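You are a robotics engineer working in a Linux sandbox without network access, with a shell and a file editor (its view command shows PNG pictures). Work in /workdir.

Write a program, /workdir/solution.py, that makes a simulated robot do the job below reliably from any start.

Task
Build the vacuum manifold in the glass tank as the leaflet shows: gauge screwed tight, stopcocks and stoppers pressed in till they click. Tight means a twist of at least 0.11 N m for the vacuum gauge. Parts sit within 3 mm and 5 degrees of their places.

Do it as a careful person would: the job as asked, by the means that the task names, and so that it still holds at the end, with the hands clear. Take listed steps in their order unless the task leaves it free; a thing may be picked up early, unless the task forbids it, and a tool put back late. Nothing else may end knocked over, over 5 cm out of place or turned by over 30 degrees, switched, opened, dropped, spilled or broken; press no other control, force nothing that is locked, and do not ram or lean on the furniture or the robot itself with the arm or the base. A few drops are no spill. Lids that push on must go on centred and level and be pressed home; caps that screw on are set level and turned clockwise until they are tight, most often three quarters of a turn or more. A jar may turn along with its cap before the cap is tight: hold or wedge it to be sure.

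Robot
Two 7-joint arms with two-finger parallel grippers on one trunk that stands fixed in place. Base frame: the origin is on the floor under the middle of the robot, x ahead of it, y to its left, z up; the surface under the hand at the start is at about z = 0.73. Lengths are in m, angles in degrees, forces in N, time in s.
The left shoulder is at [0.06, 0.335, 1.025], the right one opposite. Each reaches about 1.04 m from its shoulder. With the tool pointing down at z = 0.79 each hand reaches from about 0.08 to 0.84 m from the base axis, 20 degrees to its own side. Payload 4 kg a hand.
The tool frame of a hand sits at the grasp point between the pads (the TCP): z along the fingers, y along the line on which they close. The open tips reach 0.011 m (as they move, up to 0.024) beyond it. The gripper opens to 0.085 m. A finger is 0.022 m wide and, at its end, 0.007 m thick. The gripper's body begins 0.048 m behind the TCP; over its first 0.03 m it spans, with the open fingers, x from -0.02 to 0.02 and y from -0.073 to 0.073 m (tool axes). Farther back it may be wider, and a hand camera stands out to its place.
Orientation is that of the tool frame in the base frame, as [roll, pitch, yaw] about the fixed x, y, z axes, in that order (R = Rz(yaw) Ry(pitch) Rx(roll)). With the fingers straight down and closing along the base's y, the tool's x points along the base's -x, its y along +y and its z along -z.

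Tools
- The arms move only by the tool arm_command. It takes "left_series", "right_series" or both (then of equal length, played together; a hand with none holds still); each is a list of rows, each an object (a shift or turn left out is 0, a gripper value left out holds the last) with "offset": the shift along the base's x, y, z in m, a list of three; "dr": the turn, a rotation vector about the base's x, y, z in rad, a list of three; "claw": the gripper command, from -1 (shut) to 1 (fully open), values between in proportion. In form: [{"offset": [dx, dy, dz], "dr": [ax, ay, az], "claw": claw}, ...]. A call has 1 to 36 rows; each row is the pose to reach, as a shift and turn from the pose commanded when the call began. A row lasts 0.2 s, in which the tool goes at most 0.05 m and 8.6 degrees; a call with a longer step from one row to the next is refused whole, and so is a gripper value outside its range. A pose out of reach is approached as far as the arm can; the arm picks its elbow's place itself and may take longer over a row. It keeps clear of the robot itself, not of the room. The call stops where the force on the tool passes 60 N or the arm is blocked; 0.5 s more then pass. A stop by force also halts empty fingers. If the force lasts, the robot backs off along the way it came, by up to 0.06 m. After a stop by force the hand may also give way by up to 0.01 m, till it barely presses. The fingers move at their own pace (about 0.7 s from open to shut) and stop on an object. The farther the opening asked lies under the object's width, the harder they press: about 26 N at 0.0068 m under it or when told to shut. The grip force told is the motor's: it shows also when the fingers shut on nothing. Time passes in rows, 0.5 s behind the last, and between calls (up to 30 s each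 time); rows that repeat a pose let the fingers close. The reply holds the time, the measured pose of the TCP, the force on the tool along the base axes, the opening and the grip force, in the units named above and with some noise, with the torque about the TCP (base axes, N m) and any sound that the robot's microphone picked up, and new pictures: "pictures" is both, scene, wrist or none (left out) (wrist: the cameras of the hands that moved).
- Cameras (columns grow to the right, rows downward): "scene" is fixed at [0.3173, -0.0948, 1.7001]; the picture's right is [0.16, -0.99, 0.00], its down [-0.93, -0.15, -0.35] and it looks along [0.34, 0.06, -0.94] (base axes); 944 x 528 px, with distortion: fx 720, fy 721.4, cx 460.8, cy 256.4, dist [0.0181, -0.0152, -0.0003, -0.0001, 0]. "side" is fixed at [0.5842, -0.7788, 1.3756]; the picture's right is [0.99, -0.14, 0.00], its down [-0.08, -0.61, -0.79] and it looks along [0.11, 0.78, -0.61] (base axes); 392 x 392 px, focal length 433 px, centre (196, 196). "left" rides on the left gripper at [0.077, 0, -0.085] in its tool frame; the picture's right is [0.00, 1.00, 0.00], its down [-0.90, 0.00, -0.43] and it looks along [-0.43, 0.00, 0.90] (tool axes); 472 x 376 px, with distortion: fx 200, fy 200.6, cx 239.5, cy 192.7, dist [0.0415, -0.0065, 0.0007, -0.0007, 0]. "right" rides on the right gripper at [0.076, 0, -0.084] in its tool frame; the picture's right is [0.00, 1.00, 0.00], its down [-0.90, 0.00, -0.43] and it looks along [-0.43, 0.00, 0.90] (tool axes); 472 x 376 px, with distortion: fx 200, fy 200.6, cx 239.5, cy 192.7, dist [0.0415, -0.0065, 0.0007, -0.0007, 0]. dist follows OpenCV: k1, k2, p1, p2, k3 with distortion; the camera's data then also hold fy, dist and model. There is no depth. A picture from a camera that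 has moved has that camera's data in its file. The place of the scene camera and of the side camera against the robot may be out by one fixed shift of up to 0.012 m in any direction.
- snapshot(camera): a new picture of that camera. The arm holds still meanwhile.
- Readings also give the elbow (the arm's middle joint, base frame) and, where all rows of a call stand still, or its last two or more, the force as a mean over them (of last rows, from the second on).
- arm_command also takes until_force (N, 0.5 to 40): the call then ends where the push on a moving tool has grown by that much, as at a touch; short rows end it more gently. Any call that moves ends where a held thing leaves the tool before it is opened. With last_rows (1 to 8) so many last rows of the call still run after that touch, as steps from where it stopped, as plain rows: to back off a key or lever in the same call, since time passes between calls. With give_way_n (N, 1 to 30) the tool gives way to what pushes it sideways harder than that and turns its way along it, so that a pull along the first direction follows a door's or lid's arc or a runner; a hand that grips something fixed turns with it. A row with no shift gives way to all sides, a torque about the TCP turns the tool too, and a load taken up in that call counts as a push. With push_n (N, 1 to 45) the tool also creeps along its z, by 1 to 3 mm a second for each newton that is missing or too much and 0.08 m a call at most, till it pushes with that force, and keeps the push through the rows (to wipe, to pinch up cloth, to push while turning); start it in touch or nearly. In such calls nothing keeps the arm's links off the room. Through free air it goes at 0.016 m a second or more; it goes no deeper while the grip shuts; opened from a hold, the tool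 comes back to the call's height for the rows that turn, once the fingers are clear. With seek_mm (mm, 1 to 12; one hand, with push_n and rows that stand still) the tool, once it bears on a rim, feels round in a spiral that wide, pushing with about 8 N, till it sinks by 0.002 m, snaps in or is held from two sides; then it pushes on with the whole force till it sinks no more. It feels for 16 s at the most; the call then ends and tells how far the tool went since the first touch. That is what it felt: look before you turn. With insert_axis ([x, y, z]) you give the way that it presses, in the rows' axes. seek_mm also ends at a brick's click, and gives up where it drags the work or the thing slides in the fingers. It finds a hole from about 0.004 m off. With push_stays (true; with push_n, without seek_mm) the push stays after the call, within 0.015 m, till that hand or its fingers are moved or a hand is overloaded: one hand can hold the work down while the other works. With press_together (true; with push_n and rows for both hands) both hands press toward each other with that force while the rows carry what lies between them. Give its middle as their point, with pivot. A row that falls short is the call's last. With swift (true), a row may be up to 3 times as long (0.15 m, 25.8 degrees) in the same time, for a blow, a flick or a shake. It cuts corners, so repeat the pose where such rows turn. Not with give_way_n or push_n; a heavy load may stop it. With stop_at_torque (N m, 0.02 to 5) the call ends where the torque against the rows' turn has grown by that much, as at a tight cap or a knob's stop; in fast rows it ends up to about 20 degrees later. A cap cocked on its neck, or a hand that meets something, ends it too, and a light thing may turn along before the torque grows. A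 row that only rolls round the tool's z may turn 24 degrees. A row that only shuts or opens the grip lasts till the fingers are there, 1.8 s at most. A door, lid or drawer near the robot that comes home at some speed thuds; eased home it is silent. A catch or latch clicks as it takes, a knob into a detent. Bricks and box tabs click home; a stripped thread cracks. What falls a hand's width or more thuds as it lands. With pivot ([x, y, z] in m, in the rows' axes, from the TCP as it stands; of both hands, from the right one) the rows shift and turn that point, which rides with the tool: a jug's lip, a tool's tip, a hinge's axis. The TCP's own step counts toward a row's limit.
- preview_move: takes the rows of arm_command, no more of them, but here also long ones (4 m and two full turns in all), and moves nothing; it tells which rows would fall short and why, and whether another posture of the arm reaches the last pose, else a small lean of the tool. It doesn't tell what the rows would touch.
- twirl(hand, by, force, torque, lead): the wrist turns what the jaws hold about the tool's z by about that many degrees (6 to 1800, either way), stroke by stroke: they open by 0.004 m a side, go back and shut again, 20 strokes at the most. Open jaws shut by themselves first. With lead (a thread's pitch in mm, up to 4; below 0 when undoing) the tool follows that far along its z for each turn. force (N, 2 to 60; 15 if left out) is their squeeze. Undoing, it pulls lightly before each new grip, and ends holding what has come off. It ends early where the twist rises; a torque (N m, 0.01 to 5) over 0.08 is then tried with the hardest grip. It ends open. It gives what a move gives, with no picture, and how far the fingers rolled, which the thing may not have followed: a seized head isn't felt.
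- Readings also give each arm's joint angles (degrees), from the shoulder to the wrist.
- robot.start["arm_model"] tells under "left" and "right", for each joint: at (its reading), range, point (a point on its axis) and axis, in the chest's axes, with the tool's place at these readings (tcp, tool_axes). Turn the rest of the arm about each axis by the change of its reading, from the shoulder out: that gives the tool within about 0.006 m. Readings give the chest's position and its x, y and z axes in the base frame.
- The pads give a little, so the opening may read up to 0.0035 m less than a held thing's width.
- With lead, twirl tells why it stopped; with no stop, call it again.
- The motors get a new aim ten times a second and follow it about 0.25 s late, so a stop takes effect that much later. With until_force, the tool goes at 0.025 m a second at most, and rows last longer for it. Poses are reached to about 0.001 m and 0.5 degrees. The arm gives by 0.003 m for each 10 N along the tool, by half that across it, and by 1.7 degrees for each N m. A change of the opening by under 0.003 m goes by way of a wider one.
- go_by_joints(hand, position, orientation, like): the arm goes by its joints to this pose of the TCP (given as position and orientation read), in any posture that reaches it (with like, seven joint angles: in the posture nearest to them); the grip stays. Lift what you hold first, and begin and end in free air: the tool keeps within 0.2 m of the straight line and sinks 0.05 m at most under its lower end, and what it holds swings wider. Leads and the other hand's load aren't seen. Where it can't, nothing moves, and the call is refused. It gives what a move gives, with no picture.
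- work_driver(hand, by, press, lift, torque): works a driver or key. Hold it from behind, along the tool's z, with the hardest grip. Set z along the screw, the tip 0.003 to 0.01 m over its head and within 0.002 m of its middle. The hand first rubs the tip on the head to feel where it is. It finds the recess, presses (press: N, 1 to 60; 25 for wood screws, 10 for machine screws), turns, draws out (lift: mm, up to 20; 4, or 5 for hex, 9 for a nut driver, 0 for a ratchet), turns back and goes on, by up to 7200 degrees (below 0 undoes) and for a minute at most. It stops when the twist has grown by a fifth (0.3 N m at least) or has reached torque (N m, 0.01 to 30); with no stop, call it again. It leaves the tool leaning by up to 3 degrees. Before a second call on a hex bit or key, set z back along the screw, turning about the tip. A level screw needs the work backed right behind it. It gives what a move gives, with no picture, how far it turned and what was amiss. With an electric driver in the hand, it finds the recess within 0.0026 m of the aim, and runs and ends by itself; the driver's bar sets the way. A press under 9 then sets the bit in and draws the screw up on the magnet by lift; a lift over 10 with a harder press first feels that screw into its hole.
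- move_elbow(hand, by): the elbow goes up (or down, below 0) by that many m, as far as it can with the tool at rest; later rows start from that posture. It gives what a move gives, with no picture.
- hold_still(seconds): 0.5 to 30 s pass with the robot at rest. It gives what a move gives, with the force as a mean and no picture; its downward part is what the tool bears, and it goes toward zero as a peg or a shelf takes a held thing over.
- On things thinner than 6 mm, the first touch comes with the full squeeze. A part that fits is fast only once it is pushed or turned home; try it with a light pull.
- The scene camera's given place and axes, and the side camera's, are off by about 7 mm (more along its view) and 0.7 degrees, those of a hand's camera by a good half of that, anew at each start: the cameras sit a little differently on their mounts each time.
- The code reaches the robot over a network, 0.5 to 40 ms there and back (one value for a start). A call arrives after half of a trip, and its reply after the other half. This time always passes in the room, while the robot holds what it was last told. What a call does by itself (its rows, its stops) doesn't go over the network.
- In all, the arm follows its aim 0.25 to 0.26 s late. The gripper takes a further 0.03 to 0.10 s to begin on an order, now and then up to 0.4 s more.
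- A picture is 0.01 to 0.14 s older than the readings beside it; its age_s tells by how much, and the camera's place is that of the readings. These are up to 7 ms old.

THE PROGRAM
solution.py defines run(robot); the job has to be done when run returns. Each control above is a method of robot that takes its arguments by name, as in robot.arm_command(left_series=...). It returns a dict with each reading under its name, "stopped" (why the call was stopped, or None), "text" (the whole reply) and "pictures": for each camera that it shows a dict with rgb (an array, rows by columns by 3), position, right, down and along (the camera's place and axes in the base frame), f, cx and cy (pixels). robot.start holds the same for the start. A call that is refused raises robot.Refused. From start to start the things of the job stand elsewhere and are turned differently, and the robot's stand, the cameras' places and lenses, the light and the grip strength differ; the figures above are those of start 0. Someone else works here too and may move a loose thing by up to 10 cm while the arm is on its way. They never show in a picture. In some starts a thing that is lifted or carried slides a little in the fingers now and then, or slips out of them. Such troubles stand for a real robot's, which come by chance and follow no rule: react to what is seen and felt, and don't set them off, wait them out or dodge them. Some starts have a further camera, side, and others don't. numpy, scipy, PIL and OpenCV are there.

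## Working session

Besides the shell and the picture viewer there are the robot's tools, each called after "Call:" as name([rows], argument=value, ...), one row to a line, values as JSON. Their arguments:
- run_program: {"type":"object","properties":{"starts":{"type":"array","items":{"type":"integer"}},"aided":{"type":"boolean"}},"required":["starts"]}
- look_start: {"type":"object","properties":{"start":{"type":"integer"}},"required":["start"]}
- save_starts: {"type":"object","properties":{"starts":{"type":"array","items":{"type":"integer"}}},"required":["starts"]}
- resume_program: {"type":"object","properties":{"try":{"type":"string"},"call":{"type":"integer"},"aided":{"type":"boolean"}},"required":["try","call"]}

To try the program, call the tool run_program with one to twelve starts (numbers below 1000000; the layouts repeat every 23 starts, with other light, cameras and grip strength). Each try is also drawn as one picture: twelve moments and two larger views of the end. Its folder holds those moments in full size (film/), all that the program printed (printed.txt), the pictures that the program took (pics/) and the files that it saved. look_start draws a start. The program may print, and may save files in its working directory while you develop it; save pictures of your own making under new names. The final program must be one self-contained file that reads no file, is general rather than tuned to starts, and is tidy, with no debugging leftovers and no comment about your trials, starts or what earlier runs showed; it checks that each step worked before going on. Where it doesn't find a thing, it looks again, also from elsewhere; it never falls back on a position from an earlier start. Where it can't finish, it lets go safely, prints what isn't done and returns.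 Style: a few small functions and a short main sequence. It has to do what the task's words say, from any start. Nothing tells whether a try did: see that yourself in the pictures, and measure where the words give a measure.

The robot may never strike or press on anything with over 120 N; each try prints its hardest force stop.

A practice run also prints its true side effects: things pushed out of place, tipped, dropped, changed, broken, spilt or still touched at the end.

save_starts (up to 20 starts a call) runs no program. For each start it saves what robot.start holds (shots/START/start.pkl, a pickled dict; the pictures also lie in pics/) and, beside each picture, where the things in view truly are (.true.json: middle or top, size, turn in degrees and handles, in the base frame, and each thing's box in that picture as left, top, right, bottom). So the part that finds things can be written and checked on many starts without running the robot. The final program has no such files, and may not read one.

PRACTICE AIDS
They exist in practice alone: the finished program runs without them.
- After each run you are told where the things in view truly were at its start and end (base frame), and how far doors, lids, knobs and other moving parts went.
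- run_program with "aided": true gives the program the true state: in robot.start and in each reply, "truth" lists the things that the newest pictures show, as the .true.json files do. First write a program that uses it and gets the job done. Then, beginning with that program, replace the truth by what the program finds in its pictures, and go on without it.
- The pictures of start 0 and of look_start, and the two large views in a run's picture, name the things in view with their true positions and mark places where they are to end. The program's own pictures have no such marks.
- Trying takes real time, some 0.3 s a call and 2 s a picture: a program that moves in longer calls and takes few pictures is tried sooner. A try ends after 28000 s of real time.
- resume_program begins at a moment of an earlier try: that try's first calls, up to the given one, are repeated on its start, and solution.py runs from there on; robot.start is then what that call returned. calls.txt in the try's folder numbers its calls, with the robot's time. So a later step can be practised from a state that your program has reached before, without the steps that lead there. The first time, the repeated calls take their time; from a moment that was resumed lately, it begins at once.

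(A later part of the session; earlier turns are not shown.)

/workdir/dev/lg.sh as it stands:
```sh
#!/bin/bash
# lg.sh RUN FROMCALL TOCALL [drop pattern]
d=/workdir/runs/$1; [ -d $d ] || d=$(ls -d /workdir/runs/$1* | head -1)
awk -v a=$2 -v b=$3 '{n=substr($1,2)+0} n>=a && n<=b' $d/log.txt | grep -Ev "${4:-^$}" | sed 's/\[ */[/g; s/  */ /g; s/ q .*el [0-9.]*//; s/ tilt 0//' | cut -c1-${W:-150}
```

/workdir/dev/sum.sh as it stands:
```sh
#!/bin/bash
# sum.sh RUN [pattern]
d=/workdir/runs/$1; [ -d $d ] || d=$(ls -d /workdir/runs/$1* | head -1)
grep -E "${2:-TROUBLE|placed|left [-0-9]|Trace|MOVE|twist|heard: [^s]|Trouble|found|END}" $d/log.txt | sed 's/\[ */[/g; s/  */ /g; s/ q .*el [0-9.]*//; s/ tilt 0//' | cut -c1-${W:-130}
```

View /workdir/runs/034_start8/film.png

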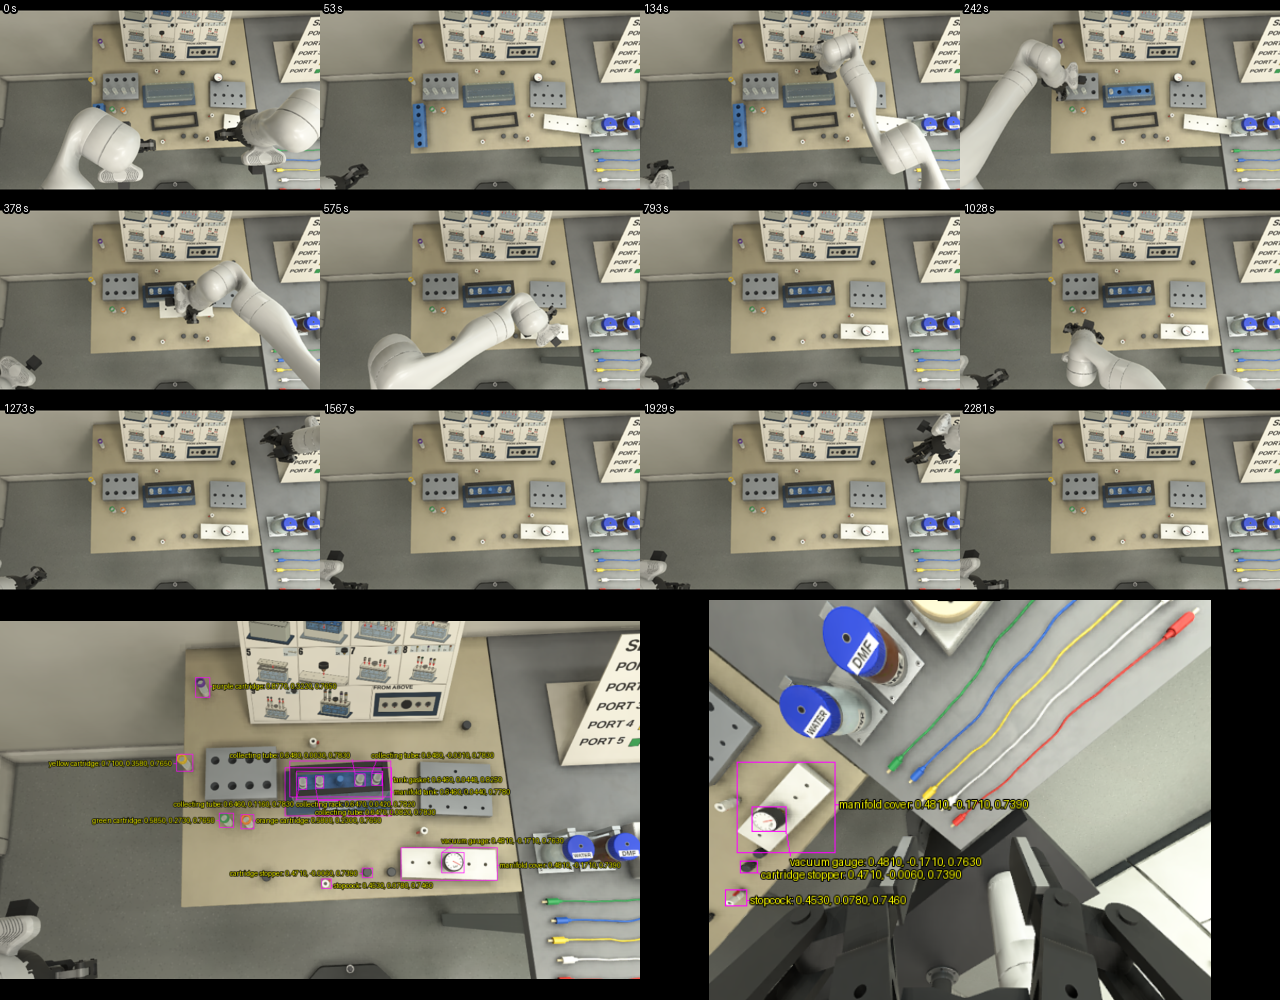

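```bash
cd /workdir; W=210 bash dev/lg.sh 034_start8 236 262; echo; W=210 bash dev/lg.sh 034_start8 282 316 'snap'
```

```text
[236 396] MOVE gauge [704.2 -163.5 750. ] 0 right 1.7 lean 8 open 59.7 59.7 to seat
[237 399] r arm 9 p [703.8 -168.2 869. ] w 59.8 F [-0.1, -0.4, -0.3] Mz 0.01
[238 399] snap 50 right
[238 399] seen * gauge 0.57 was 0.59 [0.1 -0.1 0. ] 0.0 T[-0.2 -0.3 0. ]
[239 401] r arm 5 p [701.7 -162.4 805.3] w 59.8 F [1.2, -0.2, -0.1] Mz -0.02
[240 401] snap 51 right
[240 401] seen * gauge 0.82 was 0.59 [-0.2 -0.2 0. ] 0.0 T[0. -0.2 0. ]
[241 402] r arm 3 p [701.9 -164.7 791.3] w 59.8 F [-0.6, -0.1, -0.6] Mz 0.02
[242 403] r arm 2 p [702.5 -164.8 794. ] w 59.8 F [-0.5, 0.8, -0.6] Mz 0.0
[243 405] r arm 6 until_force=4 p [703.4 -163.3 777. ] w 59.8 F [-0.2, -0.1, 0.5] Mz 0.03
[244 406] r arm 2 p [702.7 -164.2 774.9] w 59.8 F [0.8, -0.6, 0.1] Mz 0.01
[245 408] r arm 1 p [702.6 -164.1 775.1] w 37.1 F [0.2, 0.4, -0.3] Mz 0.01
[246 409] r arm 3 p [702. -166.2 796.2] w 37.1 F [-0.7, -0.2, 0.4] Mz 0.02
[247 411] r arm 9 p [644.5 44.4 918.1] w 37.1 F [-0.5, -0.2, -0.3] Mz -0.01
[248 411] snap 52 right
[248 411] hold gauge 0.53 change [0.2 -0. 0.4] [0. -1.3 -0. ] was T[0.3 0.8 -3. ] is T[-0.2 0.5 -2.7] tilt 0
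[248 411] seen * cover 0.62 was 0.77 [1.1 -0.2 0. ] -0.4 T[-0.2 0.3 0. ] dyaw -0.0
[249 413] r arm 3 until_force=7 p [643.3 41.5 896.3] w 37.1 F [0.5, -0.2, -0.8] Mz 0.01
[249 413] aim gauge [646.2 43.7 836. ] 0
[250 414] r arm 2 until_force=7 p [644.3 42.1 891.1] w 37.1 F [-0.4, 0.6, -2.2] Mz 0.02
[251 416] r arm 7 until_force=2.5 p [644.1 42.1 887.9] w 37.1 F [0.2, 0.3, 0.1] Mz 0.03 stopped in row 7 (right hand): the force on the tool changed
[251 416] dab 0 [0.4 0.2 -1.5] [-0.2 -0. -0.4]
[252 417] r arm 2 p [643.8 42.2 891. ] w 37.1 F [-1.0, -0.1, -2.2] Mz 0.03
[253 419] r arm 7 until_force=2.5 p [644.7 42.2 887.8] w 37.1 F [0.2, -0.4, -0.4] Mz -0.04 stopped in row 7 (right hand): the force on the tool changed
[253 419] dab 1 [0.3 0.7 -1.6] [-0.2 0.1 -0.4]
[254 420] r arm 2 p [643.6 42.1 890.7] w 37.1 F [-0.3, -0.3, -2.0] Mz -0.01
[255 421] r arm 2 p [643.7 42.7 892.4] w 37.1 F [-0.7, 0.1, -2.2] Mz 0.03
[256 422] r arm 2 p [643.3 41.4 891.6] w 37.1 F [-0.1, -0.2, -1.9] Mz 0.03
[257 423] r arm 2 p [643.7 42.5 892.1] w 37.1 F [0.2, 1.1, -2.3] Mz 0.0
[258 424] r arm 8 until_force=2.5 p [642.5 41.6 888.1] w 37.1 F [0.8, 0.9, -0.9] Mz 0.01 stopped in row 6 (right hand): the force on the tool changed
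[258 424] dab 2 [0.7 -1.5 -1.3] [0.1 0. -0.2]
[259 442] r arm 3 push_n=5 seek_mm=3 p [644.3 41.7 887.6] w 37.1 F [-3.6, -2.0, 5.0] Mz 0.02 the right tool went since the first touch: [0.0019, -0.0001, 0.0]
[259 442] left 6.2 off [0.3 -0.6] 0
[260 443] r arm 4 p [647.5 40.5 894.2] w 37.1 F [-0.2, -0.5, -2.7] Mz 0.01
[260 443] TROUBLE the gauge did not go in
[261 444] r arm 2 p [643.1 42.5 919.4] w 37.1 F [-0.2, 0.0, -3.3] Mz 0.03
[262 444] snap 53 right
[262 444] hold gauge 0.62 change [-0.4 -0. -0. ] [0. -1.3 0. ] was T[-0.3 -0.9 -3. ] tilt 1 is T[-0.3 -0.9 -3. ] tilt 1
[262 444] seen * cover 0.13 was 0.77 [0.9 -1.1 0. ] 0.0 T?
[262 444] TROUBLE the tank was not where it had been

[282 479] l arm 14 p [328.9 459.7 1010. ] w 82.9 F [-0.3, 0.5, 0.1] Mz -0.02
[283 483] r arm 16 p [642.6 43.7 918.4] w 37.1 F [-0.7, 0.4, -3.5] Mz 0.02
[284 483] hold gauge 0.63 change [-0.2 -0. -0.1] [-0. -0.4 -0. ] was T[-0.3 -0.4 -3. ] is T[-0.2 -0.4 -3.1] tilt 0
[284 483] seen * cover 0.14 was 0.77 [1.3 -1.2 0. ] -0.3 T?
[285 485] r arm 3 until_force=7 p [643.9 41.1 897. ] w 37.1 F [-0.5, -0.2, -2.0] Mz 0.02
[285 485] aim gauge [645.8 43.8 836. ] 0
[286 486] r arm 2 until_force=7 p [642.7 42.1 892.7] w 37.1 F [-0.5, -1.0, -2.8] Mz 0.0
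[287 487] r arm 9 until_force=2.5 p [642. 41.5 892.5] w 37.1 F [-0.6, -0.7, -3.2] Mz 0.0 stopped in row 3 (right hand): the force on the tool changed
[287 487] dab 0 [0.3 -0.9 3.2] [0.3 -0.1 0. ]
[288 488] r arm 2 p [643.2 42.5 892.3] w 37.1 F [-1.6, 1.3, 1.7] Mz -0.03
[289 489] r arm 8 until_force=2.5 p [644.9 41. 891.4] w 37.1 F [0.8, -0.4, -1.1] Mz -0.02 stopped in row 3 (right hand): the force on the tool changed
[289 489] dab 1 [1.1 1.7 2.1] [-0. 0.3 -0.1]
[290 490] r arm 2 p [642.5 42.8 892.4] w 37.1 F [0.1, 0.1, -2.5] Mz -0.01
[291 491] r arm 2 p [641.8 42.4 891.9] w 37.1 F [0.7, -0.3, -2.1] Mz 0.0
[292 492] r arm 2 p [642.7 41.4 891.7] w 37.1 F [0.6, 0.4, -2.8] Mz 0.02
[293 493] r arm 2 p [641.8 41. 891.6] w 37.1 F [0.4, -0.2, -2.5] Mz 0.01
[294 494] r arm 8 until_force=2.5 p [641.9 42.6 890.1] w 37.1 F [1.0, 0.3, -2.4] Mz 0.03 stopped in row 5 (right hand): the force on the tool changed
[294 494] dab 2 [-0.9 -1.2 0.8] [0.5 0.1 -0. ]
[295 512] r arm 3 push_n=5 seek_mm=3 p [644.9 41. 887.4] w 37.1 F [-2.9, 1.3, 5.0] Mz 0.02 the right tool went since the first touch: [0.0031, -0.0018, -0.0001]
[295 512] left 6.1 off [1.9 -1.1] 0
[296 513] r arm 4 p [646. 39. 897.] w 37.1 F [0.7, 0.4, -2.2] Mz 0.01
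[296 513] TROUBLE the gauge did not go in
[297 514] r arm 2 p [643.3 41.6 921.2] w 37.1 F [0.1, -0.1, -2.7] Mz 0.01
[298 514] hold gauge 0.64 change [-0.1 0. -0. ] [0. -0.2 0. ] was T[-0.1 -0.3 -2.9] tilt 1 is T[-0.1 -0.3 -2.9] tilt 1
[298 514] seen * cover 0.11 was 0.77 [1.2 -2.1 0. ] -0.2 T?
[299 516] r arm 3 until_force=7 p [641.7 43. 894.3] w 37.1 F [0.5, 0.2, -3.3] Mz 0.05
[299 516] aim gauge [645.8 43.8 836. ] 0
[300 517] r arm 2 until_force=7 p [642.9 41.7 892.5] w 37.1 F [0.8, 0.0, -2.5] Mz 0.01
[301 518] r arm 9 until_force=2.5 p [643.3 42.2 889.3] w 37.1 F [-1.0, 0.3, -2.5] Mz 0.0 stopped in row 3 (right hand): the force on the tool changed
[301 518] dab 0 [-0.4 0.2 0. ] [0.3 0.2 0. ]
[302 519] r arm 2 p [643.1 41.4 892.9] w 37.1 F [-0.1, 0.2, -2.1] Mz 0.02
[303 520] r arm 2 p [642.7 42.3 890.8] w 37.1 F [0.1, 0.5, -1.8] Mz -0.01
[304 522] r arm 7 until_force=2.5 p [642.1 41.5 888. ] w 37.1 F [-0.5, 0.0, -1.8] Mz -0.03 stopped in row 6 (right hand): the force on the tool changed
[304 522] dab 1 [0.4 -0.8 -1.3] [0.2 -0.1 0.1]
[305 523] r arm 2 p [642.5 42.3 891.8] w 37.1 F [-0.2, -0.7, -1.7] Mz 0.03
[306 525] r arm 8 until_force=2.5 p [644.4 42.5 887.5] w 37.1 F [-0.2, 0.6, -0.9] Mz 0.0 stopped in row 8 (right hand): the force on the tool changed
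[306 525] dab 2 [-0.4 1.4 -1.8] [-0.1 0.1 -0.3]
[307 542] r arm 3 push_n=5 seek_mm=3 p [643.6 43.2 887.4] w 37.1 F [-0.2, 0.8, 0.2] Mz -0.04 the right tool went since the first touch: [-0.0008, 0.0007, 0.0]
[307 542] left 6.1 off [0.7 1.2] 0
[308 543] r arm 4 p [643.3 43.5 899. ] w 37.1 F [-0.2, 0.1, -2.7] Mz -0.04
[308 543] TROUBLE the gauge did not go in
[309 546] r arm 7 p [702. -164.7 900.5] w 37.1 F [-0.4, 0.1, -2.4] Mz -0.03
[310 546] hold gauge 0.57 change [-0.3 0. -0.1] [-0. -0.7 0. ] was T[-0.7 -0.1 -3.2] is T[-0.7 -0. -3.2] tilt 0
[310 546] seen tank 0.07 was 0.67 [0.3 2.7 0. ] 0.5 T[-0.1 -2.5 0. ] dyaw -0.2
[310 546] seen parts stand 0.31 was 0.73 [-1.4 0.2 0. ] -0.5 
[311 551] r arm 6 until_force=7 p [699.5 -163.9 807.8] w 37.1 F [-0.1, 0.1, 2.3] Mz 0.02
[312 551] hold gauge 0.64 change [-0.1 -0. -0.1] [0. -0.2 -0. ] was T[-0.7 0.2 -3.6] tilt 1 is T[-0.6 0.2 -3.6] tilt 1
[313 552] r arm 3 until_force=7 p [700.3 -164.5 807.2] w 37.1 F [0.9, -0.1, 1.0] Mz -0.04 stopped in row 1 (right hand): the force on the tool changed
[313 552] TROUBLE the right hand was stopped on its way
[314 555] r arm 9 p [480.6 -190.7 873.7] w 37.1 F [0.5, 0.1, -2.6] Mz 0.0
[315 558] r arm 33 until_force=3 p [480.5 -190.5 819. ] w 37.1 F [0.1, -0.1, -2.3] Mz 0.0 stopped in row 17 (right hand): the force on the tool change
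[316 560] r arm 1 p [480. -191.3 819.2] w 51.9 F [0.3, -0.3, -0.4] Mz 0.01 heard: thud
```

```bash
cd /workdir; for s in 1 12 16 2 10; do echo == $s; W=150 bash dev/sum.sh 034_start$s "TROUBLE|left [-0-9]|placed (stopc|gauge)|pop|Trace|slid|dab [1-9]" | sed 's/off .*//' | awk '/ left /{printf "%s ", $4; next} {print ""; print}' | grep -v '^$'; done
```

```text
== 1
stopcock 
[77 142] dab 1 [0.5 1.2 0.9] [-0.1 0.1 -0.1]
[79 145] dab 2 [-0.2 -1.1 -3.7] [0.3 -0. 0.2]
0.4 rack -0.4 tube -0.4 tube 0.8 tube 
[161 279] hold tube 0.46 slid 0.54 7.3 change [-0. 0.1 -0. ] [0. -0. 0.] was T[-0.4 0.2 -0. ] tilt 1 is T[-0.4 0.3 -0. ] tilt 1
-0.2 tube 
[183 312] hold tube 0.5 slid 0.62 6.9 change [-0.7 -0. -0. ] [-0. -0.6 -0. ] was T[-0.8 0.6 0.7] is T[-0.5 0.6 0.7] tilt 0
[185 314] hold tube 0.39 slid 0.66 1.4 TAKEN change [-0.2 -0. -1.4] [-0. -0.1 0. ] was T[-0.7 -0.4 1.1] is T[-0.6 -0.4 -0.3] tilt 0
-0.2 gasket -1.5 cover -0.1 3.0 
[257 430] placed gauge 1.0 True [-1.3 -0.6 0. ] [0. 0. 0.] T[1. 0.5 3. ]
left stopcock 
[319 566] dab 1 [-0.2 -0.7 -3.9] [0.2 0.4 -0.3]
0.4 
[323 570] placed stopcock 0.79 True [-1.3 -0.2 0. ] [0. 0. -1.6] T?
stopcock 
[336 588] hold stopcock 0.45 slid 0.53 2.7 change [0. -0. -0.] [0.2 -0. -0.4] was T? is T?
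[344 600] dab 1 [-0.5 0.7 -3.2] [-0.1 0.1 0. ]
0.1 
[360 613] placed stopcock 0.8 True [0.3 0.8 0. ] [0. 0. 4.5] T?
[368 622] l arm 2 push_n=3 p [692.5 202.9 880.4] w 14.1 F [-1.2, 0.7, 2.7] Mz 0.02 heard: pop
[381 632] placed stopcock 0.86 True [0.5 0.9 0. ] [0. 0. 2.3] T?
-0.1 stopcock -0.2 
[434 725] placed stopcock 0.67 True [0.1 0.5 0. ] [0. 0. 1.4] T[-0.3 -0.3 0.5] dyaw 0.9
stopcock 0.3 
[457 757] placed stopcock 0.68 True [0.4 -0.6 0. ] [0. 0. -0.7] T[-0.1 0.8 0.5] dyaw 1.2
orange 
[474 779] dab 1 [0.6 0.2 -4.1] [0.5 -0.2 0.1]
[475 781] l arm 8 until_force=2.5 p [688.6 222. 937.5] w 18.7 F [0.1, 0.5, 1.2] Mz -0.03 heard: pop stopped in row 7 (left hand): the force on the too
-0.3 green 
[494 804] hold green 0.45 slid 0.5 0.1 change [0.1 -0. -0. ] [0. 0.1 0. ] was T[0.5 0.4 0.8] is T[0.5 0.5 0.8] tilt 0
[503 814] dab 1 [-0. -0.4 -4.8] [-0. 0. -0.3]
0.0 purple 
[523 838] hold purple 0.42 slid 0.45 8.4 change [-0.1 0. 0. ] [-0. -0.1 -0. ] was T[-0.2 0.7 0.1] is T[-0.1 0.7 0.1] tilt 0
[531 848] dab 1 [0.6 -0.7 0.1] [-0.2 -0.1 -0.1]
[534 851] dab 2 [-0.9 -0.2 -0.2] [-0.1 -0. -0.1]
[537 855] dab 3 [0.6 -0.2 0. ] [-0.1 -0. -0.1]
[540 858] dab 4 [0.5 0.9 -0.1] [-0.1 0. -0.1]
[543 862] dab 5 [0.5 -0.1 -0.2] [-0.1 0. -0.1]
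-0.4 yellow 
[559 888] hold yellow 0.39 slid 0.37 0.3 change [0.3 -0. 0. ] [0. 0.2 -0. ] was T[-0.4 0.2 0.3] is T[-0.4 0. 0.4] tilt 0
[561 891] hold yellow 0.47 slid 0.47 0.3 change [0.2 -0. 0. ] [-0. 0.1 -0. ] was T[0.5 -0.2 0.1] is T[0.5 -0.4 0.2] tilt 0
0.0 stopper 0.1 stopper 0.3 -0.2 stopper 0.6 
== 12
stopcock 
[80 137] dab 1 [-1.1 0.4 -4.3] [-0. -0. -0.4]
0.1 rack 0.0 tube 0.7 tube 0.9 tube 0.2 tube 
[183 299] hold tube 0.37 slid 0.36 2.1 change [0.3 -0. 0. ] [0. 0.2 0. ] was T[0.1 -0.3 0.1] is T[-0. -0.3 0.1] tilt 0
[185 301] hold tube 0.45 slid 0.45 0.5 change [0.4 -0. -0. ] [0. 0.3 0. ] was T[0.6 0.1 0.4] is T[0.5 0.2 0.4] tilt 0
-0.5 gasket -1.9 -0.7 3.1 
[259 410] placed gauge 0.94 True [-0.9 0.1 0. ] [0. 0. 0.] T[0.4 0.4 3. ]
[317 538] dab 1 [-0.7 0.8 -4.6] [-0. 0.2 0.3]
-0.7 
[322 544] placed stopcock 0.81 True [0.1 -0.2 0. ] [0. 0. 0.6] T?
stopcock -0.1 
[344 578] placed stopcock 0.87 True [-0.1 -0.4 0. ] [0. 0. -0.3] T[-0.2 0.6 0.5] dyaw 0.2
-0.0 
[371 615] placed stopcock 0.75 True [-0.6 -0.3 0. ] [0. 0. -1.4] T?
0.3 
[415 681] dab 1 [-0.5 -0.5 -4.3] [-0.2 -0.1 -0.2]
-0.2 
[420 688] placed stopcock 0.89 True [0.2 -0.3 0. ] [0. 0. -3.4] T[0.4 0.4 0.5] dyaw 1.0
[427 695] r arm 2 push_n=3 p [637.9 106.4 884.6] w 14.3 F [0.7, 0.0, 3.8] Mz 0.01 heard: pop
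[431 698] placed stopcock 0.9 True [0.1 -0.2 0. ] [0. 0. -1.4] T[0.4 0.2 0.5] dyaw 1.0
orange -0.4 green 
[474 756] dab 1 [0.1 -0.7 -2.8] [0. -0.1 0.2]
0.6 purple 
[488 774] hold purple 0.48 slid 0.49 0.6 change [-0.2 -0. 0.1] [-0. -0.3 0. ] was T[0.2 0.4 0.1] is T[0.2 0.4 0.2] tilt 0
[490 777] hold purple 0.42 slid 0.43 0.4 change [-0.3 -0. -0. ] [-0. -0.3 0. ] was T[-0.1 0.5 0.6] is T[-0.2 0.5 0.5] tilt 0
[499 789] dab 1 [-0.2 -0.4 -0.8] [-0.2 0. -0. ]
[501 792] dab 2 [0.3 -0.5 -6.3] [0.2 -0.3 -0. ]
[502 794] l arm 6 until_force=2.5 p [637.8 75.8 936.9] w 18.5 F [-0.7, 0.2, 0.5] Mz 0.0 heard: pop stopped in row 6 (left hand): the force on the tool
-0.0 yellow 
[523 818] hold yellow 0.5 slid 0.5 0.4 change [-0.2 -0. -0. ] [0. -0.2 0. ] was T[-0.4 0. 0.1] tilt 1 is T[-0.4 -0.1 0.1] tilt 1
[530 828] dab 1 [0. -0.3 -4.3] [-0.2 0. -0.3]
-0.1 0.3 0.1 stopper 0.3 0.2 
== 16
stopper -0.3 rack 0.2 tube -0.4 tube 
[140 264] hold tube 0.41 slid 0.45 1.1 change [0.2 -0. -0. ] [0. 0.2 0. ] was T[-0.5 -0.7 0.3] tilt 1 is T[-0.5 -0.8 0.3] tilt 1
0.7 tube 1.5 tube -0.7 gasket -1.2 cover -0.4 2.7 
[270 442] placed gauge 1.0 True [-0.1 0.1 0. ] [0. 0. 0.] T[0.8 0.3 3. ]
left stopcock 
[338 585] dab 1 [-0.7 0. -1.7] [0. -0. -0.1]
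[342 590] dab 2 [-0.5 -0.8 -4.7] [-0.2 0.1 0.3]
0.2 
[347 596] placed stopcock 0.98 True [-1.3 -0.3 0. ] [0. 0. -1.] T[0.3 0.5 0.5] dyaw -0.2
stopcock 0.1 
[371 631] placed stopcock 0.95 True [0.1 -0.2 0. ] [0. 0. -1.4] T[-0.1 0.2 0.5] dyaw 0.5
[392 662] dab 1 [0.1 0.9 -4. ] [0.2 0.2 0.1]
0.2 
[396 666] placed stopcock 0.94 True [-0.1 -1. 0. ] [0. 0. -1.5] T?
[419 695] dab 1 [0.4 1.5 -0.2] [-0.1 -0.5 0.2]
[422 699] dab 2 [-0.2 -0.7 -3.1] [0.1 0.1 0.1]
0.0 
[424 702] r arm 1 p [665.6 -14.5 886.4] w 36.5 F [-0.3, -0.2, 0.3] Mz -0.04 heard: pop
[426 704] placed stopcock 0.73 True [-1.6 -0.6 0. ] [0. 0. 0.7] T?
[437 714] placed stopcock 0.85 True [-1.2 -0.1 0. ] [0. 0. 0.3] T?
orange -0.0 green 
[480 772] dab 1 [0.5 0.4 -3. ] [0. -0.1 0.1]
-0.1 purple 0.6 yellow 
[533 837] dab 1 [0.3 0.6 -1. ] [-0.2 0. 0.3]
[535 840] dab 2 [0.6 -0.7 -3. ] [-0.2 -0.1 -0.2]
-0.1 stopper 0.1 stopper 0.7 0.2 0.0 
== 2
rack -0.0 tube 0.1 tube 
[121 262] hold tube 0.35 slid 0.38 9.1 change [0.5 -0. -0. ] [0. 0.4 0. ] was T[-0.2 0.3 0.4] tilt 1 is T[-0.1 0. 0.4] tilt 1
[123 264] hold tube 0.36 slid 0.4 1.4 change [0.7 0. -0.1] [0. 0.5 0. ] was T[-0.1 0.3 0.8] tilt 1 is T[-0. -0.1 0.8] tilt 1
-0.4 tube 
[141 292] hold tube 0.41 slid 0.42 0.2 change [0.1 -0.1 -0. ] [0. 0.1 0. ] was T[0.2 -0.1 0.7] is T[0.1 -0.2 0.7] tilt 0
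0.1 tube 0.1 gasket -1.4 cover -0.2 3.2 
[232 425] placed gauge 0.86 True [-1. -0.8 0. ] [0. 0. 0.] T[1.4 0.7 3. ]
left stopcock 
[294 560] dab 1 [0.4 -0.4 -1.1] [0.2 -0.1 -0. ]
[299 566] dab 2 [0.3 -0.4 -3.6] [0.1 -0.1 0. ]
0.0 
[304 572] placed stopcock 0.9 True [-0.2 -0.4 0. ] [0. 0. -0.5] T?
0.4 stopcock -0.1 
[350 658] placed stopcock 0.93 True [-0. -0.2 0. ] [0. 0. 1.7] T[-0.2 -0.1 0.5] dyaw 1.6
0.1 
[370 688] placed stopcock 0.81 True [-0.3 -0.1 0. ] [0. 0. 0.9] T[-0.2 0.2 0.5] dyaw -0.6
stopcock 0.6 
[414 766] dab 1 [-0. 0.2 -4.2] [0.1 -0.1 -0.5]
-0.1 
[418 770] placed stopcock 0.81 True [-0.2 -0.2 0. ] [0. 0. 1.1] T?
orange 0.0 green 
[455 822] dab 1 [-0.3 0.2 -3.9] [0.2 0.1 -0.2]
0.1 purple 0.1 yellow 
[505 887] dab 1 [0.3 0.2 -3.6] [0.1 0.1 0.1]
-0.2 stopper 0.6 stopper -0.1 0.5 0.2 
== 10
rack 0.3 tube -0.7 tube -0.4 tube 
[136 244] hold tube 0.5 slid 0.62 1.7 change [-0. -0.2 0. ] [0. -0. 0.] was T[0.2 -0.4 -0.1] tilt 1 is T[0.2 -0.2 -0.1] tilt 1
-0.1 tube 1.3 gasket -1.7 cover -0.5 gauge 
[231 377] dab 1 [0.1 0.1 -1.6] [0.1 0.2 0. ]
[234 380] dab 2 [0.2 -0.4 -0.4] [0.1 -0.4 0. ]
2.9 
[240 395] placed gauge 0.72 True [-0.1 -2.3 0. ] [0. 0. 0.] T[-1.6 -0.2 3. ]
left -0.2 
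[302 530] placed stopcock 0.75 True [-0.1 0.6 0. ] [0. 0. 0.1] T[0.5 0.4 0.5] dyaw 0.5
[327 568] dab 1 [0.5 0.3 -0.7] [-0.3 0.1 -0. ]
[329 571] dab 2 [0.2 -0.2 -5. ] [-0.4 0.1 -0. ]
0.3 
[334 578] placed stopcock 0.93 True [0.3 -0.1 0. ] [0. 0. -0.7] T[-0.5 0.1 0.5] dyaw 0.3
0.1 
[359 610] placed stopcock 0.88 True [-0.4 -0.4 0. ] [0. 0. 0.6] T?
[380 638] dab 1 [0. 0.1 -3.5] [0.1 0.1 0.1]
0.3 
[385 645] placed stopcock 0.83 True [-0.3 -0.4 0. ] [0. 0. -2.6] T?
orange 0.0 green 
[436 714] dab 1 [0.3 0.8 -4.7] [0.3 0.3 -0.1]
0.3 purple 
[460 745] dab 1 [-0.6 0.2 -4. ] [0. 0. 0.1]
-0.1 yellow 
[488 779] dab 1 [-0.2 -0.5 -5.4] [-0. 0.4 -0.1]
0.3 
[514 817] dab 1 [1.2 -1.1 -4.8] [-0.2 -0.2 -0.2]
0.4 stopper 0.3 
[573 898] dab 1 [-0. -0.3 -4.3] [0.1 -0.1 0.2]
0.2 stopper -0.0 
```

```bash
cd /workdir; cat src/c_view.py; cat dev/t50.py; sed -n 1,60p dev/lib.py
```

```text
# ---------------------------------------------------------------- pictures

def camera_pose(picture):
    axes = np.column_stack([picture[k] for k in ('right', 'down', 'along')])
    return frame(np.array(picture['position']) * 1000, Rotation.from_matrix(axes).as_matrix())


class View:
    """A picture from a hand's camera with the lens's distortion taken out. The camera is said to ride in its
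    socket on the tool; mount is the shift and turn by which it sits otherwise."""

    def __init__(self, hand, picture, tool, opening, socket, mount):
        lens = np.array([[picture['f'], 0, picture['cx'] - 0.5],
                         [0, picture.get('fy', picture['f']), picture['cy'] - 0.5], [0, 0, 1]])
        size = picture['rgb'].shape[1::-1]
        maps = cv2.initUndistortRectifyMap(lens, np.array(picture.get('dist', [0] * 5), float), None, lens, size,
                                           cv2.CV_32FC1)
        self.rgb = cv2.remap(picture['rgb'], *maps, cv2.INTER_CUBIC, borderMode=cv2.BORDER_REPLICATE)
        self.valid = (maps[0] > 1) & (maps[0] < size[0] - 2) & (maps[1] > 1) & (maps[1] < size[1] - 2)
        self.hand, self.lens, self.smooth = hand, lens, cv2.GaussianBlur(np.float32(self.rgb), (0, 0), 0.5)
        self.given, self.tool = tool @ socket, tool
        self.remount(mount)
        self.valid &= ~self.fingers(tool, opening)

    def fingers(self, tool, opening):
        """The pixels that the hand itself may cover."""
        tip, half = fingertip(opening), opening / 2
        pad = [(11, half, tip), (11, half + 8, tip), (-11, half, tip), (11, half, tip - 38), (11, half + 14, tip - 25)]
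        links = [(12, half + 1, tip - 36), (14, half + 24, tip - 28), (14, 80, -48), (14, 80, -80), (20, 9, -62)]
        palm = [(20, 0, -48), (20, 40, -48), (20, 40, -80), (20, 0, -80)]
        mask = np.zeros(self.valid.shape, np.uint8)
        for corners, side in itertools.product((pad, links, palm), (-1, 1)):
            pixels = self.pixels(apply(tool, np.multiply(corners, [1, side, 1])))
            cv2.fillConvexPoly(mask, cv2.convexHull(np.int32(pixels)), 1)
        return cv2.dilate(mask, np.ones((5, 5))) > 0

    def remount(self, mount):
        self.mount, self.pose = mount, self.given @ frame(mount[:3], turn(mount[3:]))
        self.eye, self.on_hand = self.pose[:3, 3], inv(self.tool) @ self.pose

    def in_hand(self):
        """The same view in the frame of the tool."""
        view = copy.copy(self)
        view.pose, view.eye = self.on_hand, self.on_hand[:3, 3]
        return view

    def shows(self, points, things):
        return self.sees(self.pixels(points)) & ~hidden(self.eye, points, things)

    def pixels(self, points, pose=None):
        seen = local(self.pose if pose is None else pose, points) @ self.lens.T
        return seen[..., :2] / np.maximum(seen[..., 2:], 1)

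    def bearings(self, pixels):
        return unit(np.c_[pixels, np.ones(len(pixels))] @ inv(self.lens).T)

    def rays(self, pixels):
        return self.bearings(pixels) @ self.pose[:3, :3].T

    def sees(self, pixels):
        column, row = np.moveaxis(np.rint(np.clip(pixels, 0, np.array(self.valid.shape[::-1]) - 1)).astype(int), -1, 0)
        return self.valid[row, column]

    def worth(self, points, distance, pose=None):
        """How well the camera, here or at the given poses, sees each point: 1 from within that distance."""
        far = norm(local(self.pose if pose is None else pose, points))
        return self.sees(self.pixels(points, pose)) * np.minimum(distance / far, 1) ** 3


def sample(image, pixels):
    rows = np.float32(pixels).reshape(len(pixels), -1, 2)
    return cv2.remap(image, rows, None, cv2.INTER_LINEAR).reshape(pixels.shape[:-1] + image.shape[2:])


def find_edges(view, thing, things, reach):
    """For the thing's visible edge points: the point, the way in space in which a shift of 1 mm moves it by
    the most pixels across its edge, how many pixels off the picture has that edge, and how strong it is."""
    points, along = thing.shape.outline(local(thing.pose, view.eye))
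    points, along = apply(thing.pose, points), along @ thing.pose[:3, :3].T
    keep = view.shows(points, [thing] + [t for t in things if t is not thing])
    points, along = points[keep], along[keep]
    if not len(points):
        return np.zeros((0, 8))
    pixels = view.pixels(points)
    across = unit(view.pixels(points + along * 0.1) - pixels)[:, ::-1] * [1, -1]
    gain = np.sum((view.pixels(points[:, None] + np.eye(3) * 0.1) - pixels[:, None]) * across[:, None], -1) * 10
    steps = np.arange(-reach - 1, reach + 1.1, 0.5)
    profile = sample(view.smooth, pixels[:, None] + across[:, None] * steps[:, None])
    slope, steps = norm(profile[:, 2:] - profile[:, :-2]), steps[1:-1]
    before, here, after = slope[:, :-2], slope[:, 1:-1], slope[:, 2:]
    peaks = here * (here >= before) * (here > after)
    best = np.arange(len(points)), np.argmax(peaks * np.exp(-(steps[1:-1] / reach) ** 2), 1)
    between = (after - before)[best] / np.maximum((2 * here - before - after)[best], 1e-3) / 4
    return np.c_[points, gain, steps[1:-1][best[1]] + np.clip(between, -0.3, 0.3), peaks[best]]


def slopes_of(rows, about):
    """How many pixels each edge point moves for a shift along, and a turn about, x, y and z."""
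    return np.c_[rows[:, 3:6], np.radians(np.cross(rows[:, :3] - about, rows[:, 3:6]))]


def best_step(slopes, rows, reach, moved=0):
    """The step that best closes the offsets of the edges, strays aside, and how well each edge then agrees."""
    off, strength, step = rows[:, 6], np.minimum(rows[:, 7] / 20, 1), np.zeros(slopes.shape[1])
    for width in (reach, reach / 2, reach / 3):
        weights = strength ** 2 / (1 + ((off - slopes @ step) / width) ** 2) ** 2
        step = np.linalg.solve(slopes.T * weights @ slopes + np.eye(len(step)), slopes.T @ (weights * off) - moved)
    return step, strength * (np.abs(off - slopes @ step) < 0.8)


def fit(thing, views, things, slack, reaches=(4, 3, 2, 1.5), pads=None):
    """Move the thing, by the motions in slack, till its edges lie on those of the pictures. Returns the share
    of its edges that the pictures show: if it is large or held between pads, the lesser of two directions'."""
    about, moved = thing.middle if pads is None else pads, 0
    for reach in reaches:
        rows = np.concatenate([find_edges(view, thing, things, reach) for view in views])
        if len(rows) < 12:
            return 0
        step, agreement = best_step(slopes_of(rows, about) @ slack.T, rows, reach, moved)
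        shift, turning = np.split(step @ slack, 2)
        thing.pose, moved, about = shifted(turned(thing.pose, turning, about), shift), moved + step, about + shift
    if thing.shape.small and pads is None:
        return agreement.mean()
    across = (unit(rows[:, 3:6]) @ (views[0] if thing.shape.small else thing).pose[:3, :2]) ** 2
    return min((agreement @ across + 5 * agreement.mean()) / (across.sum(0) + 5))


def best_fit(thing, starts, views, things, pads=None):
    """A copy of the thing, fitted from the best of these pairs of a pose and a slack; a far move counts against one."""
    options = [Thing(thing.kind, pose) for pose, _ in starts]
    for option, (_, slack) in zip(options, starts):
        option.score = fit(option, views, things, slack, pads=pads)
        option.score -= np.interp(norm(option.skin - thing.skin).max(), (1.5, 6, 40), (0, 0.08, 0.25))
    return max(options, key=lambda option: option.score)


def nearest_views(views, point, things, count):
    return sorted((v for v in views if v.shows(point[None], things)[0]), key=lambda v: norm(v.eye - point))[:count]


def refine(views, things):
    """Fit the places of the things and the mounts of the cameras, all at once, to the views."""
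    usual, slacks = np.array([2, 2, 2, 0.2, 0.2, 0.2]), [slack_of(thing) for thing in things]
    cuts = np.cumsum([6, 6] + [len(slack) for slack in slacks])
    for reach in (3, 2, 1.5, 1.5):
        rows, slopes = [], []
        for i, thing in enumerate(things):
            for view in nearest_views(views, thing.middle, [t for t in things if t is not thing], 10):
                rows.append(find_edges(view, thing, things, reach))
                slopes.append(np.zeros((len(rows[-1]), cuts[-1])))
                parts, axes = np.split(slopes[-1], cuts, 1), np.kron(np.eye(2), view.pose[:3, :3])
                parts[list(HANDS).index(view.hand)][:] = -slopes_of(rows[-1], view.eye) @ axes * usual
                parts[2 + i][:] = slopes_of(rows[-1], thing.middle) @ slacks[i].T
        steps = np.split(best_step(np.concatenate(slopes), np.concatenate(rows), reach)[0], cuts)
        for view in views:
            view.remount(view.mount + steps[list(HANDS).index(view.hand)] * usual)
        for thing, slack, step in zip(things, slacks, steps[2:]):
            thing.pose = shifted(turned(thing.pose, (step @ slack)[3:], thing.middle), (step @ slack)[:3])


def matches(views):
    """Features that two views share: the views' numbers, the two bearings and how exact they are."""
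    sift = cv2.SIFT_create(contrastThreshold=0.015, enable_precise_upscale=True)
    found = [sift.detectAndCompute(cv2.cvtColor(v.rgb, cv2.COLOR_RGB2GRAY), np.uint8(v.valid)) for v in views]
    rows = []
    for i, j in itertools.combinations(range(len(views)), 2):
        for best, second in cv2.BFMatcher().knnMatch(found[i][1], found[j][1], k=2):
            if best.distance < 0.75 * second.distance:
                a, b = found[i][0][best.queryIdx], found[j][0][best.trainIdx]
                rows.append((i, j, *views[i].bearings([a.pt])[0], *views[j].bearings([b.pt])[0],
                             norm([1.4, a.size / 4, b.size / 4]) / views[i].lens[0, 0]))
    rows = np.array(rows)
    return rows[:, 0].astype(int), rows[:, 1].astype(int), rows[:, 2:5], rows[:, 5:8], rows[:, 8]


def calibrate(views):
    """Work out how each camera truly sits on its hand. Returns the places of the features that tell it."""
    i, j, a, b, blur = matches(views)

    def rays(mounts):
        for view in views:
            view.remount(dict(zip(HANDS, mounts.reshape(2, 6)))[view.hand])
        poses = np.array([view.pose for view in views])
        return (poses[i, :3, 3], poses[j, :3, 3] - poses[i, :3, 3],
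                np.einsum('nij,nj->ni', poses[i, :3, :3], a), np.einsum('nij,nj->ni', poses[j, :3, :3], b))

    def misses(mounts):
        _, base, one, two = rays(mounts)
        first, second = np.cross(unit(base), one), np.cross(unit(base), two)
        return np.sum(first * two, 1) / np.sqrt(np.sum(first ** 2 + second ** 2, 1) / 2 + 1e-9) / blur

    mounts, usual = np.zeros(12), np.tile([6, 6, 6, 0.6, 0.6, 0.6], 2)
    for gate in (15, 3, 0.8):
        good = np.abs(misses(mounts)) < gate
        mounts = least_squares(lambda m: np.r_[misses(m)[good], 0.2 * m / usual], mounts, loss='cauchy',
                               f_scale=gate / 4, x_scale=usual).x
    eye, base, one, two = rays(mounts)
    normal = np.cross(one, two)
    far = np.sum(np.cross(base, two) * normal, 1) / np.maximum(norm(normal) ** 2, 1e-9)
    return (eye + one * far[:, None])[good & (far > 50) & (norm(normal) > 0.15)]

from lib import *
import re
def held_shots(kind,runs):
    out=[]
    for run in runs:
        S=shots_of(run); b=first_bench(run); last=None
        for i,p in enumerate(S):
            if p.get('held') and family(p['held'][0][0])==kind:
                if last!=i-1 and p['state'][p['cam']+'_grip_width']*1000<GRIPS[p['held'][0][0]].width+2: out.append((run[-2:],i,view_of(p,b),*p['held'][0],p['state'][p['cam']+'_grip_width']*1000))
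                last=i
    return out
def score(shape,D,show=False):
    r=[]
    for run,i,v,k,h,op in D:
        t=Thing(k,h,shape); pads,up=Z*(fingertip(op)-6),v.tool[2,:3]
        s=fit(t,[v.in_hand()],[],motions([X*.3,Y*.15,up*.3],[Y]),pads=pads); r.append((s,*gap(h,t.pose)[0],gap(h,t.pose)[1][1]))
        if show: print(run,i,round(180-tilt(h)),np.array(r[-1]))
    return np.array(r)
def descend(make,p,D,steps=(0.6,0.3,0.15)):
    f=lambda p:(lambda r:r[:,0].mean()-0.3*norm(r[:,1:4].mean(0)))(score(make(*p),D))
    p=np.array(p,float); best=f(p); print(p,best)
    for st in steps:
        for _ in range(2):
            for j in range(len(p)):
                for s in (st,-st):
                    q=p.copy(); q[j]+=s; v=f(q)
                    if v>best: p,best=q,v; break
        print(p,best,flush=True)
    return p
RUNS=['033_start%d'%n for n in (1,3,8,9,12,16)]
if __name__=='__main__':
    D=held_shots('stopper',RUNS); print(len(D))
    print(score(SHAPES['stopper'],D).mean(0))
    mk=lambda d0,z0,z1,z2,d:Shape([rod(d0,z0,z1,'dark'),rod(d,z1,z2,'dark')])
    p=descend(mk,(11,0.5,8,18.5,17.4),D); score(mk(*p),D,True)
import pickle,glob,json,time,sys,os
import numpy as np,cv2
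for f in sorted(glob.glob('/workdir/src/[a-y]_*.py')): exec(compile(open(f).read(),f,'exec'))
np.set_printoptions(precision=2,suppress=True,linewidth=200)
NAME={'manifold tank':'tank','collecting rack':'rack','tank gasket':'gasket','manifold cover':'cover','collecting tube':'tube','vacuum gauge':'gauge','stopcock':'stopcock','cartridge stopper':'stopper'}
def truth(n):
    out={}
    for f in sorted(glob.glob(f'/workdir/shots/{n%23}/pics/*.true.json')):
        for t in json.load(open(f))['things']: out[(t['name'],tuple(t['centre']))]=t
    return list(out.values())
def tthing(t):
    k=NAME.get(t['name'],t['name'].split()[0]); R=turn(Z*t['yaw'])
    return Thing(k,frame(np.array(t['centre'])*1000-R@(SHAPES[k].middle-Y*2.7*(k=='stopcock')),R))
def load(run,tags=('survey',)):
    shots,log=pickle.load(open(f'/workdir/runs/{run}/shots.pkl','rb'))
    mk=lambda p,m:View(p['cam'],p,frame(np.array(p['state'][p['cam']+'_position'])*1000,Rotation.from_euler('xyz',p['state'][p['cam']+'_orientation'],degrees=True).as_matrix()),p['state'][p['cam']+'_grip_width']*1000,m)
    V=[mk(p,np.zeros(6)) for p in shots if p['tag']=='survey']
    mounts,cloud=calibrate(V)
    V=[mk(p,mounts[p['cam']]) for p in shots if p['tag']=='survey']
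    return V,mounts,cloud,[(p,mk(p,mounts[p['cam']])) for p in shots if p['tag']!='survey' and p['cam'] in HANDS]
def draw(view,things,box=None,s=3,others=None,gamma=1):
    im=view.rgb[...,::-1]
    x0,y0,x1,y1=box or (0,0,472,376)
    M=np.float32([[s,0,(0.5-x0)*s-0.5],[0,s,(0.5-y0)*s-0.5]])
    im=cv2.warpAffine(im,M,(int((x1-x0)*s),int((y1-y0)*s)),flags=cv2.INTER_CUBIC); im=(255*(im/255.)**gamma).astype(np.uint8)
    for t in things:
        P=apply(t.pose,t.shape.outline(local(t.pose,view.eye))[0]); P=P[~hidden(view.eye,P,others or things)]
        for u in view.pixels(P)@M[:,:2].T+M[:,2]:
            if abs(u).max()<5000: cv2.circle(im,(int(round(u[0])),int(round(u[1]))),1 if s>2.5 else 0,(0,0,255),-1)
    return im
def crop(view,thing,size=300,pad=1.15,things=None,gamma=1,show=True):
    c=view.pixels(thing.middle); r=max(8,pad*thing.shape.radius*200/local(view.pose,thing.middle)[2])
    return cv2.resize(draw(view,[thing] if show else [],(c[0]-r,c[1]-r,c[0]+r,c[1]+r),size/2/r,things,gamma),(size,size))
def best_views(V,t,n):
    ok=[v for v in V if v.sees(v.pixels(apply(t.pose,t.shape.skin[::7]))).mean()>0.9]
    return sorted(ok,key=lambda v:norm(v.eye-t.middle))[:n]
def grid(ims,cols,out='/workdir/pics/a.png'):
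    ims=list(ims)
    while len(ims)%cols: ims.append(ims[0]*0)
    cv2.imwrite(out,np.vstack([np.hstack(ims[i:i+cols]) for i in range(0,len(ims),cols)]))
CAM=frame((77, 0, -85), np.array([[0, 1, 0], [-0.9026, 0, -0.4306], [-0.4306, 0, 0.9026]]).T)
def pics_of(run):
    shots,extra=pickle.load(open(f'/workdir/runs/{run}/shots.pkl','rb')); out=[]
    for p in shots:
        h=p['cam']; p['rgb']=cv2.imdecode(p['rgb'],1); st=p['state']
        if h+'_position' in st: out.append((h,p,frame(np.array(st[h+'_position'])*1000,Rotation.from_euler('xyz',st[h+'_orientation'],degrees=True).as_matrix()),st[h+'_grip_width']*1000))
        else: out.append((h,p,frame(np.array(p['position'])*1000,np.column_stack([p[k] for k in('right','down','along')]))@inv(CAM),85))
    return out,extra
def load2(run,n=None):
    P,extra=pics_of(run)
    V=[View(*p,CAM,np.zeros(6)) for p in P[:12]]; cloud=calibrate(V); mounts={v.hand:v.mount for v in V}
    V=[View(*p,CAM,mounts[p[0]]) for p in P[:n]]
    tone={h:usual_table_tone([v for v in V[:12] if v.hand==h]) for h in HANDS}
    for v in V: classify(v,tone[v.hand])
    return V,find_leaflet(V[:12],cloud)

_d=open('/workdir/dev/debug.py').read()
exec(_d[_d.index('class _P'):]); _calls=[0]
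def log(*a): pass
def tdiff(t): return ''
```

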